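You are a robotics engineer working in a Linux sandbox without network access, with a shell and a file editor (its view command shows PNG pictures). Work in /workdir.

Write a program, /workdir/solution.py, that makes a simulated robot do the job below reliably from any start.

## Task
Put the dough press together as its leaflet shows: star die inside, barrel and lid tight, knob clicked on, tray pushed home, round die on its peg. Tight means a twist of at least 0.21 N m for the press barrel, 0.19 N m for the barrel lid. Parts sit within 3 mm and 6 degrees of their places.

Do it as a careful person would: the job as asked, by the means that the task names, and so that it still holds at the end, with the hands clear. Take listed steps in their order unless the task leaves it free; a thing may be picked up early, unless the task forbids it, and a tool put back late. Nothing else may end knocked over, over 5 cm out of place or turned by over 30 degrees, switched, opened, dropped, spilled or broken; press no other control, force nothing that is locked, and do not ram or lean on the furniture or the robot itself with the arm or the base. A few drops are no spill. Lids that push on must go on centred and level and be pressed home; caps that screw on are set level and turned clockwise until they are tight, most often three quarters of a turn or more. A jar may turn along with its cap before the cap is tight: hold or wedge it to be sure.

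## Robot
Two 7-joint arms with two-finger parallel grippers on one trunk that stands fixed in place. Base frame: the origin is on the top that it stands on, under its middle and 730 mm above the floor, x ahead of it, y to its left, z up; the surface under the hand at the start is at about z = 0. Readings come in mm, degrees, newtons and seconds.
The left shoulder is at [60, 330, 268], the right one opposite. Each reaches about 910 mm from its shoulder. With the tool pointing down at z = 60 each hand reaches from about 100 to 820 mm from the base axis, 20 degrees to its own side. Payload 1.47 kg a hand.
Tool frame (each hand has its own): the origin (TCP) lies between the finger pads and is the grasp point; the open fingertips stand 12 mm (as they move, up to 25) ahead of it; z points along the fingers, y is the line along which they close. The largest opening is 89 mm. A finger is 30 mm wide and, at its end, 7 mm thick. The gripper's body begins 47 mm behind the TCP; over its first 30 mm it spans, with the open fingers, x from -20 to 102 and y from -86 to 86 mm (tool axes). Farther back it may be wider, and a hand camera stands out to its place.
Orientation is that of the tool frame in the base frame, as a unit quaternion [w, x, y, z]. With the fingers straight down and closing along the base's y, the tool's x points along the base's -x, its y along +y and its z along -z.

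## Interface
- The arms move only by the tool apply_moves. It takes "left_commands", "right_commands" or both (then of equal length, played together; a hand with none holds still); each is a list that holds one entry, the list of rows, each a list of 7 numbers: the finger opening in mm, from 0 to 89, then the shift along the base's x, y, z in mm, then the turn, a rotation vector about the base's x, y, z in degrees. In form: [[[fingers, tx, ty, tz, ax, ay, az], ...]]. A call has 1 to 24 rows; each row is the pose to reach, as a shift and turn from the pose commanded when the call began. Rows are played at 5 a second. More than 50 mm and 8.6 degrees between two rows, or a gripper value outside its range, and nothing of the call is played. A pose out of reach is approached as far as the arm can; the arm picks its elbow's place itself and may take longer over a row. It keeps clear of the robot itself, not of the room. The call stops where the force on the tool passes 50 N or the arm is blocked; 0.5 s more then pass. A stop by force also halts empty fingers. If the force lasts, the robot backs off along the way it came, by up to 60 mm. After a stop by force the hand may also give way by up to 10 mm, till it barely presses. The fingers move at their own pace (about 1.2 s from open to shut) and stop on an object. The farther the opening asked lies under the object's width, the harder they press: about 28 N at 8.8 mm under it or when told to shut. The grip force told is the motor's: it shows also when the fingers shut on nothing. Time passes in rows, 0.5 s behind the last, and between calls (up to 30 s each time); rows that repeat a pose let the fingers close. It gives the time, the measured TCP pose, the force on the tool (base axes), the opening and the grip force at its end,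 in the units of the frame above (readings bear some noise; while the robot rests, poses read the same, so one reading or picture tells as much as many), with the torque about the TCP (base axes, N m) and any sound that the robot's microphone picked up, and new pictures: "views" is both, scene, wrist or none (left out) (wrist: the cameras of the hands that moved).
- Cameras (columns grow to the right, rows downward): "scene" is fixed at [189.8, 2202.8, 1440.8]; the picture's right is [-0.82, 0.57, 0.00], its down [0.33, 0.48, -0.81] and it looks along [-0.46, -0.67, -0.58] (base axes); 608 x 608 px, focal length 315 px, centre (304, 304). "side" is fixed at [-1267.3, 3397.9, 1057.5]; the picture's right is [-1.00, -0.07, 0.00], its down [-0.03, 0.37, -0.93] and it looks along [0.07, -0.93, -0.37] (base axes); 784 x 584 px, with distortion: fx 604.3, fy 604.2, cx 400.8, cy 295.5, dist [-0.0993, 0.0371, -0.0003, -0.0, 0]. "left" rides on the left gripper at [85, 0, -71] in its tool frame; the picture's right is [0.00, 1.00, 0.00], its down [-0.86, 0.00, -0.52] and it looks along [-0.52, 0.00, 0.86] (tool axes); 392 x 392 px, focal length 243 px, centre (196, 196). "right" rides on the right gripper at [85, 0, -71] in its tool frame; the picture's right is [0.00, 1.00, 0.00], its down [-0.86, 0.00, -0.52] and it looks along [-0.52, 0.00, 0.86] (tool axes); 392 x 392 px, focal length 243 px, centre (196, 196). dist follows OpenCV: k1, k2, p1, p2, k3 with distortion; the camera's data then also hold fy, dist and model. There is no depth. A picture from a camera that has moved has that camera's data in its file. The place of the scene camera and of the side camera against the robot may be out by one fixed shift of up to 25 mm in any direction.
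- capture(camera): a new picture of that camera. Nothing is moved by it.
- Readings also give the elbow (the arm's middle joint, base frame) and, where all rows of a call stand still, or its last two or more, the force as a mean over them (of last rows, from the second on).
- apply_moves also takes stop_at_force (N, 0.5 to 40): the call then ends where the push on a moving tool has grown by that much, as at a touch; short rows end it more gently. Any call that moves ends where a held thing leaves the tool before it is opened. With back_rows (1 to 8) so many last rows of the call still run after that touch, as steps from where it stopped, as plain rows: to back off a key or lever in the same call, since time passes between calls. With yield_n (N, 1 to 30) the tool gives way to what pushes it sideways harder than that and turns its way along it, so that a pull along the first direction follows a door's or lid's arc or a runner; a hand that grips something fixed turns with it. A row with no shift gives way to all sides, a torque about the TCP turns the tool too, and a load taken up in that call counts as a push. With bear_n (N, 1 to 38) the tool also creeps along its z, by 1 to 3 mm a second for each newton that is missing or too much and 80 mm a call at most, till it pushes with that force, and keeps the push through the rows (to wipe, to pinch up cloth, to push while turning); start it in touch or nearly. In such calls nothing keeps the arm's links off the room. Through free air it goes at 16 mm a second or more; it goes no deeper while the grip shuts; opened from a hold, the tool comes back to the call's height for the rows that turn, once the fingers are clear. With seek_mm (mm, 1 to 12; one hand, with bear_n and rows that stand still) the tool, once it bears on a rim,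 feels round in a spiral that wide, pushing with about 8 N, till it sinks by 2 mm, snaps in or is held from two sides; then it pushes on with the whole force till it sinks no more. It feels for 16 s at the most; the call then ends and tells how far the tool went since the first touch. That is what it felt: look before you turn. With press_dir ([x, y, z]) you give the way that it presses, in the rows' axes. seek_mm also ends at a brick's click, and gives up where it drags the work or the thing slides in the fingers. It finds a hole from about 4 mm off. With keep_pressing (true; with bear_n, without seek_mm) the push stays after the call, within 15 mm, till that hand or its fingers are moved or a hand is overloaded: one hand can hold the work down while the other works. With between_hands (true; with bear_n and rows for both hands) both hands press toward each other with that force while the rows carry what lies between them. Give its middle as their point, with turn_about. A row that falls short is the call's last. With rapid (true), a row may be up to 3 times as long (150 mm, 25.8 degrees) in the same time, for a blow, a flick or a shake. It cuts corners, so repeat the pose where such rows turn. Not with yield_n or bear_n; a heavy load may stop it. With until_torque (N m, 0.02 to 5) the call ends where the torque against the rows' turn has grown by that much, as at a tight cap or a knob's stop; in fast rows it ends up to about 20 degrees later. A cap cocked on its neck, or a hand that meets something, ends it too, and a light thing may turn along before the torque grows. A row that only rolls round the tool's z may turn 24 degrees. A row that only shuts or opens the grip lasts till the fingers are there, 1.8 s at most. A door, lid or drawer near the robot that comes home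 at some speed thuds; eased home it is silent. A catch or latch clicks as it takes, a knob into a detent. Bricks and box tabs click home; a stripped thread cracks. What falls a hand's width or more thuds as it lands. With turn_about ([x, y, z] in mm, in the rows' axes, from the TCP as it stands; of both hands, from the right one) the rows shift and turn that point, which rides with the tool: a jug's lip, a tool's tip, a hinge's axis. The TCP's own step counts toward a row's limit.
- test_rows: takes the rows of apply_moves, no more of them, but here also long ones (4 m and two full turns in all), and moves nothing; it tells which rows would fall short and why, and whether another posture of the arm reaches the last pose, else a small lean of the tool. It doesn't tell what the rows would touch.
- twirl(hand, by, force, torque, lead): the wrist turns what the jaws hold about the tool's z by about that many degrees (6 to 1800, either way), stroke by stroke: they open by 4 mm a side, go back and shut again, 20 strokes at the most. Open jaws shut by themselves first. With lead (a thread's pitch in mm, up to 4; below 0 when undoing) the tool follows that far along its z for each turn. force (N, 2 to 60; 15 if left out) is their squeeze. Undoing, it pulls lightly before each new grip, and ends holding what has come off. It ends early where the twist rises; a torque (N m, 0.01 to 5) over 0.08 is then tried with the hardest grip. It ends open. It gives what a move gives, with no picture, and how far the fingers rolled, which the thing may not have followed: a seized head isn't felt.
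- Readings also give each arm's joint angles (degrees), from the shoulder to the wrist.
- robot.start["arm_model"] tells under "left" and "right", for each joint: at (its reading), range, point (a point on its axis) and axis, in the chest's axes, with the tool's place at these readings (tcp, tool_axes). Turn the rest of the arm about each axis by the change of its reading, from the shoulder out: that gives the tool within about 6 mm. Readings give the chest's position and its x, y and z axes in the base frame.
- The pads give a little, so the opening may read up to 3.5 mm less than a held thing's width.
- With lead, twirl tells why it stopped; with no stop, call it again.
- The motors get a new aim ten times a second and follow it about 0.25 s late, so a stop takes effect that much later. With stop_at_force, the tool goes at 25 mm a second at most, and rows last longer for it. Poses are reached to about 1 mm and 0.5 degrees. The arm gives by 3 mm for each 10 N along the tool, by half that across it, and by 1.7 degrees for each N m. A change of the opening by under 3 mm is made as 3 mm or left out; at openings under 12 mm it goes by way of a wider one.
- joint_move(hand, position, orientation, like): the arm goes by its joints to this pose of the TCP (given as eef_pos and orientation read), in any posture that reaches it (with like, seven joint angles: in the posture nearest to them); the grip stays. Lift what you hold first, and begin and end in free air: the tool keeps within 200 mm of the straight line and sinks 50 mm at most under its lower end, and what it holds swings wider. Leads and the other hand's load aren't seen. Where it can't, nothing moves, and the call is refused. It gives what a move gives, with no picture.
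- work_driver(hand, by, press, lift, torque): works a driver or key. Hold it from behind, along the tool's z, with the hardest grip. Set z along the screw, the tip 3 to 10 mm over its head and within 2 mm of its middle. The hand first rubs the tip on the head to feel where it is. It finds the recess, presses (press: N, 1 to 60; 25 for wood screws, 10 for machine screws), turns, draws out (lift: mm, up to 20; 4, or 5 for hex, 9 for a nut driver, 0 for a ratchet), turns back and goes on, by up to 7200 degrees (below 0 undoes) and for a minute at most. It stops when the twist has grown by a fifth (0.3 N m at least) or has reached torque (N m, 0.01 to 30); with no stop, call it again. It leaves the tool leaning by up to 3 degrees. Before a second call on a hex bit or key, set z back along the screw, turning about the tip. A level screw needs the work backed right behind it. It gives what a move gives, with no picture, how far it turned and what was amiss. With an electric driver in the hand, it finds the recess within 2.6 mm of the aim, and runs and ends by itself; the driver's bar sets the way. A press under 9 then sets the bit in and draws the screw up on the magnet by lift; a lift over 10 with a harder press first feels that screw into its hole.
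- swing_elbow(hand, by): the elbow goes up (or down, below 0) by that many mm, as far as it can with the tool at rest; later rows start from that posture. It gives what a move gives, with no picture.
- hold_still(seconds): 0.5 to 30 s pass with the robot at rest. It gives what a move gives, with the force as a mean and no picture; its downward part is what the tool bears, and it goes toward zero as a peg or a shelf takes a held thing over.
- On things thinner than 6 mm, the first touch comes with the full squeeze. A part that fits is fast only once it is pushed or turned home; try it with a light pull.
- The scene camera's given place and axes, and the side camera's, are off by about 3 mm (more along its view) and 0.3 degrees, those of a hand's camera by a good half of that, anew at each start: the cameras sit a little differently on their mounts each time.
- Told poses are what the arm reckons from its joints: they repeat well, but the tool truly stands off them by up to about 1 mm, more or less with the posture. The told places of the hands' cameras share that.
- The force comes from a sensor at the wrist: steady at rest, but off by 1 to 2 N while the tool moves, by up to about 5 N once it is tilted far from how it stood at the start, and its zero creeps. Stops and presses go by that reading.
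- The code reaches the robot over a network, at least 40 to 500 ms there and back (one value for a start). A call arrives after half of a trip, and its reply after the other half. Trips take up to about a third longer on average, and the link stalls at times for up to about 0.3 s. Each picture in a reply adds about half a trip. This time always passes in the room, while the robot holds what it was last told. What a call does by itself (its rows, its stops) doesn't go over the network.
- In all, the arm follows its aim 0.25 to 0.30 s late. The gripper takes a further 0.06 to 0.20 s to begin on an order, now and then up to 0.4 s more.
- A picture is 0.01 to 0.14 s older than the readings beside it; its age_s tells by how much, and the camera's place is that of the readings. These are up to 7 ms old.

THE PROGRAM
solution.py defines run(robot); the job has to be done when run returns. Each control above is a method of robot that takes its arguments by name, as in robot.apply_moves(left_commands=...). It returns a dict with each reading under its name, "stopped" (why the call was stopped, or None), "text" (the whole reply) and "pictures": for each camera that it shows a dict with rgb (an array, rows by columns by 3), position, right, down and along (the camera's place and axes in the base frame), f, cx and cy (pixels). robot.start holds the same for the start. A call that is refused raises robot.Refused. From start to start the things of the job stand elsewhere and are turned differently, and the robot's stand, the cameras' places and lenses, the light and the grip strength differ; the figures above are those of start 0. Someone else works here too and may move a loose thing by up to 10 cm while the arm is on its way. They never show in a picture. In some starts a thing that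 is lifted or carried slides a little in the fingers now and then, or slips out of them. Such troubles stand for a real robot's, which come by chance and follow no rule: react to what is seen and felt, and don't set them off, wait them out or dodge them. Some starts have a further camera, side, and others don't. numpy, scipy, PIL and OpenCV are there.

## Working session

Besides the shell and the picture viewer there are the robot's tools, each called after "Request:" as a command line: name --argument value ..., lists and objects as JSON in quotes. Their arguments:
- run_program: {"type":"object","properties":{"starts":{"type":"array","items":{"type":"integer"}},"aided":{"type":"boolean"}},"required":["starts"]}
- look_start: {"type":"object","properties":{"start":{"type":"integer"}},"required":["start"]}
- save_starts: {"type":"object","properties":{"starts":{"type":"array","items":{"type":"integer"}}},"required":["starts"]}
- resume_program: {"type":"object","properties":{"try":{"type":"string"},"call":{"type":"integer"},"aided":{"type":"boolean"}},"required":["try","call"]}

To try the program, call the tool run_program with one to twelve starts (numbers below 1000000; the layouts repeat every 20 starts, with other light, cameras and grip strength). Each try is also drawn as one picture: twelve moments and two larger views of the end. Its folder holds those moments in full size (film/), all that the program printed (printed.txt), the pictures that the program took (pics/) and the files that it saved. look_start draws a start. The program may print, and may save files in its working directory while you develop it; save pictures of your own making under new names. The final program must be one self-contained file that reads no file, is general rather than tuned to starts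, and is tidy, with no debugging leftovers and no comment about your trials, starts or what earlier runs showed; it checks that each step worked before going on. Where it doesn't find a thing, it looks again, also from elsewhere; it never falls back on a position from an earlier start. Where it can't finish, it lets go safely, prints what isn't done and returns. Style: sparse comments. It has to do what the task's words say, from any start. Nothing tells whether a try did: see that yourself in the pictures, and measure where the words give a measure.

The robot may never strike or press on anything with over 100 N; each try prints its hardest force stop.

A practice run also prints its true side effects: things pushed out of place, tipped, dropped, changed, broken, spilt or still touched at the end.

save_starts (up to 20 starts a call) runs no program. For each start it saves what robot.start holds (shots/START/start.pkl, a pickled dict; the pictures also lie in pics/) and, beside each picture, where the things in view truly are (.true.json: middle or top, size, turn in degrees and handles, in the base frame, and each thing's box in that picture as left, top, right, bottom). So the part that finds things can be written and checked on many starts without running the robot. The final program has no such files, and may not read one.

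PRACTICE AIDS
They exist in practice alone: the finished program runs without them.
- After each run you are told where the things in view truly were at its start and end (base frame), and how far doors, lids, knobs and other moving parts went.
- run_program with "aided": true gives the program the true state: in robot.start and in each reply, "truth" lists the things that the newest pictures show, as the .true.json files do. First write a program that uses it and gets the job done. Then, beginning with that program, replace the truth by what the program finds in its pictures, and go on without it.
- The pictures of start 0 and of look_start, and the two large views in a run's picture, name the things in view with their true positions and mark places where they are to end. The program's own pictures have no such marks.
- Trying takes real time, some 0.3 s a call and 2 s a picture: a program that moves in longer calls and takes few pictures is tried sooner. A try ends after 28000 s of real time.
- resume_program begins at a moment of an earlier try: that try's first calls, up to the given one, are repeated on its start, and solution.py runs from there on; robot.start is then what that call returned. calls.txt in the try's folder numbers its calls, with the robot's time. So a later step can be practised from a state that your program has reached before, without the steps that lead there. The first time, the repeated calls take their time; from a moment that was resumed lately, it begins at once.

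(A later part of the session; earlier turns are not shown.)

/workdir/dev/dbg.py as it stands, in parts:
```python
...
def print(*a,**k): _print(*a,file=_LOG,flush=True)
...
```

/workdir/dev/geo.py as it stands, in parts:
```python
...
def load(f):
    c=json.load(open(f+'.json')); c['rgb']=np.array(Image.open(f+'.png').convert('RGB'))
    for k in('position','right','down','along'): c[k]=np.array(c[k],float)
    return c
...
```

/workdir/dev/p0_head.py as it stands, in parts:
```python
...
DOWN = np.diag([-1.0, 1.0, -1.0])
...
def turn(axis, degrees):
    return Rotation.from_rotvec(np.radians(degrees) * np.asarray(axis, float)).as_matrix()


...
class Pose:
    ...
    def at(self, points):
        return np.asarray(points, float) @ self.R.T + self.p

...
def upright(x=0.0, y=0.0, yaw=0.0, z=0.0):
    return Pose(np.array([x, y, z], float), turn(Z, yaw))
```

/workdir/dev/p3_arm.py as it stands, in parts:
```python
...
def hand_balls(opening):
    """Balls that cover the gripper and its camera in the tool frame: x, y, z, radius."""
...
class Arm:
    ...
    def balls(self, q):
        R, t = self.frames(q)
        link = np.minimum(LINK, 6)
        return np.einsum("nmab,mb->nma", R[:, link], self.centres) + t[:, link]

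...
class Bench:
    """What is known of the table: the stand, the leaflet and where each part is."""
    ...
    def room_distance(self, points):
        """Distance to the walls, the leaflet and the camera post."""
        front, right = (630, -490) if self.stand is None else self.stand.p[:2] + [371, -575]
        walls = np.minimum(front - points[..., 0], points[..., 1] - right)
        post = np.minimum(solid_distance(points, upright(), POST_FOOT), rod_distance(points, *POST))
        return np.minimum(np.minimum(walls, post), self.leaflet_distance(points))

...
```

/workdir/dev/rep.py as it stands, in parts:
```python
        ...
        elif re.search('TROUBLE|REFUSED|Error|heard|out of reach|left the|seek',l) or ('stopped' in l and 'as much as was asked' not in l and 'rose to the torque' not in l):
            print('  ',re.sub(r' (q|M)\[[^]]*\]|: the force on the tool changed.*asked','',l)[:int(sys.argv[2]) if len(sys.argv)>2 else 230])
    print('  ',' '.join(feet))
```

View /workdir/start0/pics/000_left.png

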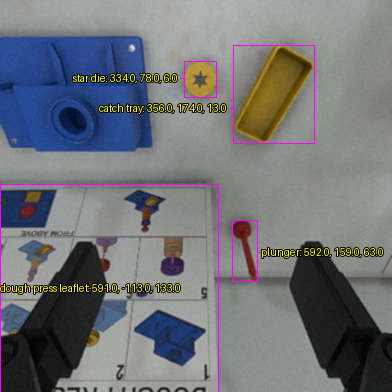

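```bash
cd /workdir && sed -n 136,400p runs/010_*start14*/log.txt | sed -E 's/ q\[[^]]*\]//; s/: the force on the tool changed.*asked//' | grep -E 'stop_at|FOOT|SEEN|twirl|by|heard' | cut -c1-260; cat runs/010_*start14*/printed.txt | tail -20; ls v | head -50
```

```text
152 t283.8 l line<lower<drop_in<attempt {'stop_at_force': 5} p[369.5 -71.7 213.2] tilt0.0 F[ 0.1 -0.1  0.8] M[0.07, 0.0, 0.0] w12.4/28.2
153 t285.2 l line<lower<drop_in<attempt {'stop_at_force': 5} p[369.6 -71.7 213.1] tilt0.1 F[-0.2  0.   0.6] M[0.05, 0.03, 0.0] w12.4/27.6 !! stopped in row 3 (left hand); the commanded pose now lies on the row's line, as far along as the tool got
FOOT plunger [ 0.1 -0.1 96.1] rests 96
SEEN plunger {'name': 'plunger', 'centre': [370.0, -71.0, 159.0], 'size': [35.0, 35.0, 125.0], 'yaw': 83.0, 'tilt': 0, 'foot_top_z': [96.0, 221.0]}
170 t309.0 l line<pick<fetch<lower<screw_on {'stop_at_force': 8} p[452.7  23.4  24.6] tilt0.2 F[-0.1 -0.4  0.3] M[0.06, 0.0, 0.0] w73.9/0.0
184 t329.8 l line<lower<screw_on<attempt {'stop_at_force': 5} p[369.3 -71.8 205.9] tilt0.1 F[-0.1 -0.3 -0.1] M[0.06, -0.01, 0.0] w56.1/28.3
185 t331.8 l line<lower<screw_on<attempt {'stop_at_force': 5} p[370.1 -70.2 196.4] tilt0.3 F[1.  2.1 1.3] M[0.07, -0.02, -0.02] w56.1/27.8 !! stopped in row 6 (left hand); the commanded pose now lies on the row's line, as far along as the tool got
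FOOT barrel lid [  0.9   1.4 171.8] rests 171.5
188 t391.9 l screw_on<attempt {'by': 1200, 'force': 15, 'torque': 0.35, 'lead': 3} p[370.3 -70.  191. ] tilt0.3 F[-0.3 -0.4  0.1] M[0.06, -0.02, 0.0] w69.9/0.1 !! fingers rolled: 713.0 | strokes: 7 | stopped: the twist at the wrist rose to the torque asked for
FOOT barrel lid [  1.    1.4 166.4]
SEEN barrel lid {'name': 'barrel lid', 'centre': [370.0, -70.0, 176.0], 'size': [56.0, 56.0, 20.0], 'yaw': 89.0, 'tilt': 0, 'foot_top_z': [166.0, 186.0]}
203 t416.1 r line<pick<move<clear_out<fetch {'stop_at_force': 8} p[ 212.3 -422.2   30.4] tilt35.0 F[-0.1 -0.2  0.6] M[0.0, -0.06, 0.0] w58.8/0.0
213 t433.6 r line<set_down<move<clear_out<fetch {'stop_at_force': 4} p[ 449.3 -479.9   30.1] tilt34.9 F[-0.2 -0.1  0.9] M[0.06, -0.03, -0.01] w41.6/28.1 !! stopped in row 14 (right hand); the commanded pose now lies on the row's line, as far along as the tool 
225 t450.9 r line<pick<fetch<lower<click_on {'stop_at_force': 8} p[ 441.4 -480.    28. ] tilt0.2 F[-0.1 -0.4  0.1] M[0.06, -0.01, 0.01] w59.2/0.0
239 t471.1 r line<lower<click_on<attempt {'stop_at_force': 5} p[370.  -71.5 238.8] tilt0.3 F[0.4 0.3 1.6] M[0.1, -0.02, 0.01] w41.6/27.9 !! stopped in row 12 (right hand); the commanded pose now lies on the row's line, as far along as the tool got
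FOOT palm knob [  0.5   0.  210.7] rests 210.5
SEEN palm knob {'name': 'palm knob', 'centre': [371.0, -70.0, 225.0], 'size': [42.0, 42.0, 30.0], 'yaw': 128.0, 'tilt': 0, 'foot_top_z': [210.0, 240.0]}
248 t483.0 r line<click_on<attempt {'stop_at_force': 4} p[369.2 -71.  263.5] tilt0.3 F[-0.2 -0.5  0.9] M[0.04, 0.02, 0.01] w0.0/18.5 !! stopped in row 9 (right hand); the commanded pose now lies on the row's line, as far along as the tool got
FOOT before [-0.1  0.4  0.3]
249 t486.9 r line<click_on<attempt {'stop_at_force': 33} p[370.  -70.6 262.1] tilt0.5 F[-0.1 -0.4  2.3] M[0.04, 0.02, 0.01] w0.0/18.1 !! heard: snap | stopped in row 16 (right hand); the commanded pose now lies on the row's line, as far along as the tool got
251 t490.6 r line<click_on<attempt {'stop_at_force': 4} p[368.4 -71.8 262.6] tilt0.4 F[-0.1 -0.3  1.1] M[0.04, -0.01, 0.01] w0.0/18.4 !! stopped in row 9 (right hand); the commanded pose now lies on the row's line, as far along as the tool got
FOOT after [-0.9 -0.4 -0.6]
267 t513.1 l line<pick<fetch<slide_in<attempt {'stop_at_force': 8} p[174.8 208.4  37.2] tilt30.1 F[-0.3 -0.4  0.1] M[0.05, -0.02, -0.01] w73.9/0.0
280 t531.6 l line<slide_in<attempt {'stop_at_force': 3} p[190.6 -72.4  49.1] tilt30.3 F[ 0.2 -0.2  0. ] M[0.05, -0.05, 0.04] w56.1/28.2 !! stopped in row 11 (left hand); the commanded pose now lies on the row's line, as far along as the tool got
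FOOT catch tray [-131.8   -0.3   12. ]
282 t538.2 l line<slide_in<attempt {'stop_at_force': 8} p[259.1 -71.3  50.2] tilt30.1 F[-0.7  2.2 -0.6] M[0.1, 0.06, 0.17] w56.1/27.9
283 t542.2 l line<slide_in<attempt {'stop_at_force': 8} p[298.5 -71.   50.3] tilt30.1 F[-1.1  1.4 -0.3] M[0.05, 0.02, 0.17] w56.1/28.1 !! stopped in row 16 (left hand); the commanded pose now lies on the row's line, as far along as the tool got
FOOT catch tray [-23.9   0.8  13. ]
SEEN catch tray {'name': 'catch tray', 'centre': [348.0, -71.0, 25.0], 'size': [56.0, 115.0, 26.0], 'yaw': 90.0, 'tilt': 0, 'foot_top_z': [12.0, 38.0]}
304 t571.1 r line<pick<move<clear_out<fetch {'stop_at_force': 8} p[ 174.7 -181.8   30.6] tilt35.1 F[ 0.  -0.4  0.1] M[0.07, -0.01, -0.01] w60.5/0.1
314 t588.7 r line<set_down<move<clear_out<fetch {'stop_at_force': 4} p[168.4  84.8  30.1] tilt35.2 F[ 0.1 -0.5  0.6] M[0.03, 0.01, -0.01] w42.4/27.8 !! stopped in row 13 (right hand); the commanded pose now lies on the row's line, as far along as the tool got
328 t609.4 r line<pick<fetch<lower<drop_in {'stop_at_force': 8} p[159.9  80.9  26.5] tilt0.2 F[-0.1 -0.3  0.4] M[0.04, 0.0, 0.01] w61.1/0.0
343 t632.5 r line<lower<drop_in<attempt {'stop_at_force': 5} p[ 339.8 -175.3   38.5] tilt0.4 F[-0.1 -0.2  0.8] M[0.04, 0.01, 0.02] w42.8/27.4 !! stopped in row 21 (right hand); the commanded pose now lies on the row's line, as far along as the tool got
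FOOT round die [ -29.7 -103.4   11.9] rests 12.0
SEEN round die {'name': 'round die', 'centre': [340.0, -174.0, 18.0], 'size': [43.0, 43.0, 12.0], 'yaw': -145.0, 'tilt': 0, 'foot_top_z': [12.0, 24.0]}
a.png
b.png
m0.png
m1.png
```

View /workdir/runs/010_start14/film.png

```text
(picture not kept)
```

```bash
cd /workdir/dev && mkdir -p old && mv p6_hands.py p7_job.py old/ && cat > t10.py <<'E'
exec(open('/workdir/dev/common.py').read())
b=Bench(); b.stand=upright(370,0); balls=hand_balls(0)
for lean,yaw,x in((20,0,163),(0,0,119),(-15,0,88),(0,90,105),(0,180,69)):
  for y in(0,30,-20):
    R=turn(Y,-lean)@DOWN@turn(Z,yaw)
    c=Pose(np.array([x,y,45.]),R).at(balls[:,:3]); g=b.room_distance(c)-balls[:,3]
    print(lean,yaw,x,y,g.min().round(1),balls[g.argmin()])
E
python3 t10.py; grep -h -E "left the tool" ../runs/0{09,10}*/log.txt | sed -E 's/ q\[[^]]*\]//' | cut -c1-330; python3 - <<'E'
import pickle
s=pickle.load(open('/workdir/shots/0/start.pkl','rb')); print(s.keys()); print(s['arm_model']['left']['range'])
S=pickle.load(open('/workdir/runs/010_start14/shots.pkl','rb')); print(S[40]['st'].keys())
E
cat x1.py
```

```text
20 0 163 0 -30.2 [ 90.   0. -84.  25.]
20 0 163 30 -20.0 [ 90.   0. -84.  25.]
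20 0 163 -20 -30.0 [ 90.   0. -84.  25.]
0 0 119 0 -5.4 [ 90.   0. -84.  25.]
0 0 119 30 -2.4 [ 90.   0. -84.  25.]
0 0 119 -20 -3.0 [ 90.   0. -84.  25.]
-15 0 88 0 -8.7 [ 90.   0. -84.  25.]
-15 0 88 30 -0.4 [ 90.   0. -84.  25.]
-15 0 88 -20 -4.9 [ 90.   0. -84.  25.]
0 90 105 0 -16.0 [-10. -39. -58.  12.]
0 90 105 30 -16.0 [-10. -39. -58.  12.]
0 90 105 -20 -16.0 [ 17. -39. -58.  12.]
0 180 69 0 -16.0 [-10.  13. -58.  12.]
0 180 69 30 -16.0 [-10.  13. -58.  12.]
0 180 69 -20 -16.0 [-10. -13. -58.  12.]
78 t126.0 r grip<pick<move<stand_up<fetch  p[ 217.6 -267.8   69.2] tilt55.3 F[ 0.  -0.1  4. ] M[-0.1, 0.03, 0.0] w30.7/4.8 !! stopped in row 2 (right hand): the held thing left the tool; the commanded pose is now the measured one
91 t146.5 r grip<pick<move<stand_up<fetch  p[ 217.7 -268.1   67.9] tilt55.2 F[0.4 0.1 1.8] M[-0.11, 0.01, 0.01] w33.3/1.0 !! stopped in row 1 (right hand): the held thing left the tool; the commanded pose is now the measured one
105 t167.7 r grip<pick<move<stand_up<fetch  p[ 221.5 -268.9   65.7] tilt54.9 F[0.4 0.6 1.2] M[-0.15, 0.05, 0.04] w36.5/3.9 !! stopped in row 2 (right hand): the held thing left the tool; the commanded pose is now the measured one
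662 t1217.3 l follow<travel<fetch<lower<drop_in  p[ 343.4 -182.3  188.3] tilt1.7 F[ 0.  -0.4 -0.2] M[0.05, 0.01, 0.02] w29.1/0.0 like-err5 !! heard: thud | stopped (left hand): the held thing left the tool; the commanded pose is now the measured one
TROUBLE the left arm was stopped: stopped (left hand): the held thing left the tool; the commanded pose is now the measured one
249 t519.4 l follow<travel<fetch<slide_in<attempt  p[236.1 -76.5 301.9] tilt18.4 F[0.4 0.1 0. ] M[0.0, 0.06, -0.03] w42.0/0.0 like-err1 !! heard: thud | stopped (left hand): the held thing left the tool; the commanded pose is now the measured one
TROUBLE the left arm was stopped: stopped (left hand): the held thing left the tool; the commanded pose is now the measured one
337 t617.9 l line<go<slide_in<attempt  p[193.7 -70.7  66.6] tilt19.9 F[-0.4 -0.4 -0.8] M[0.07, -0.11, 0.03] w42.0/0.0 !! stopped in row 3 (left hand): the held thing left the tool; the commanded pose is now the measured one
TROUBLE the left hand was stopped: stopped in row 3 (left hand): the held thing left the tool; the commanded pose is now the measured one
576 t900.4 l line<go<rise<pick<move  p[397.8 326.5 115.9] tilt22.2 F[-0.5  0.2  0. ] M[-0.09, -0.08, -0.01] w42.0/0.1 !! stopped in row 5 (left hand): the held thing left the tool; the commanded pose is now the measured one
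TROUBLE the left hand was stopped: stopped in row 5 (left hand): the held thing left the tool; the commanded pose is now the measured one
140 t247.8 r line<go<rise<pick<fetch  p[189.  -29.1 242.2] tilt0.0 F[0.4 0.1 0.4] M[-0.01, 0.07, -0.02] w0.0/22.7 !! stopped in row 6 (right hand): the held thing left the tool; the commanded pose is now the measured one
TROUBLE the right hand was stopped: stopped in row 6 (right hand): the held thing left the tool; the commanded pose is now the measured one
165 t274.3 r follow<travel<set_down<move<clear_out  p[119.8  16.4 187. ] tilt22.0 F[-0.2  0.7 -0.2] M[-0.1, -0.02, 0.02] w33.2/0.1 like-err39 !! stopped (right hand): the held thing left the tool; the commanded pose is now the measured one
TROUBLE the right arm was stopped: stopped (right hand): the held thing left the tool; the commanded pose is now the measured one
dict_keys(['stopped', 'text', 'clock', 'left_eef_pos', 'left_orientation', 'left_force', 'left_moment', 'left_grip_width', 'left_finger_force', 'left_joint angles', 'left_elbow', 'right_eef_pos', 'right_orientation', 'right_force', 'right_moment', 'right_grip_width', 'right_finger_force', 'right_joint angles', 'right_elbow', 'chest position', 'chest axes', 'pictures', 'arm_model'])
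[[-175.0, 175.0], [-116.0, 118.0], [-175.0, 175.0], [-3.0, 181.0], [-175.0, 175.0], [-95.0, 178.0], [-175.0, 175.0]]
dict_keys(['stopped', 'clock', 'left_eef_pos', 'left_orientation', 'left_force', 'left_moment', 'left_grip_width', 'left_finger_force', 'left_joint angles', 'left_elbow', 'right_eef_pos', 'right_orientation', 'right_force', 'right_moment', 'right_grip_width', 'right_finger_force', 'right_joint angles', 'right_elbow', 'chest position', 'chest axes', 'truth', 'left_mean force', 'right_mean force', 'taken', "right joints allow a turn about the tool's z of", "left joints allow a turn about the tool's z of", 'stopped in row 6 (left hand)', 'the left tool went since the first touch', 'stopped in row 3 (left hand)', 'stopped in row 5 (left hand)', 'stopped in row 13 (left hand)', 'stopped in row 12 (left hand)', 'fingers rolled', 'strokes'])

def _run(robot):
    job=Job(robot); job.bench.stand=upright(370,30)
    def probe(hand,poses):
        a=job.aim[hand]
        rows=[[float(v) for v in (job.opening[hand],*(p.p-a.p),*rotvec(p.R@a.R.T))] for p in poses]
        return robot.test_rows(**{hand+'_commands':[rows]})
    job.grip('left',56)
    first=True
    for lean,yaw in ((20,0),(0,0),(0,180),(0,90),(-15,0),(30,0)):
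        R=turn(Z,yaw)@turn(Y,-lean)@DOWN
        _,q,c=job.cheapest('left',[[Pose(np.array([250.,30,260]),R)]]); job.travel('left',q)
        for y in (30,-20,80):
            out=[]
            for z in (37,49,70,110,160):
                r=probe('left',[Pose(np.array([260.,y,z]),R)]+[Pose(np.array([x,y,z*1.]),R) for x in (200,150,100,50)])
                if first: print({k:v for k,v in r.items() if k!='pictures'}); first=False
                import re
                m=re.findall(r'row (\d+): (.*?); short by ([\d.]+)',r['text'])
                out.append((z,[0,260,200,150,100,50][int(m[0][0])]+float(m[0][2]),m[0][1][-12:]) if m else (z,None))
            print('GUARD',lean,yaw,y,out)
    # hand-over
    job.grip('left',56); job.grip('right',74)
    RL=np.array([Z,X*1.,-Y]).T; RL[:,1]=np.cross(RL[:,2],RL[:,0])
    RR=np.array([-X,Z,Y]).T; RR[:,1]=np.cross(RR[:,2],RR[:,0])
    P=np.array([280.,0,380])
    _,ql,cl=job.cheapest('left',[[Pose(P+[0,15,0],RL)]])
    _,qr,cr=job.cheapest('right',[[Pose(P+[0,-150,0],RR),Pose(P+[0,-15,0],RR)]])
    print(ql,cl,qr,cr)
    job.travel('left',ql); job.follow('right',qr)
    r=probe('right',[Pose(P+[0,y,0],RR) for y in (-100,-70,-50,-30,-15,0)]); print(r['text'])
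    job.line('right',Pose(P+[0,-15,0],RR),step=10)
    job.look('right'); job.look('left')
```

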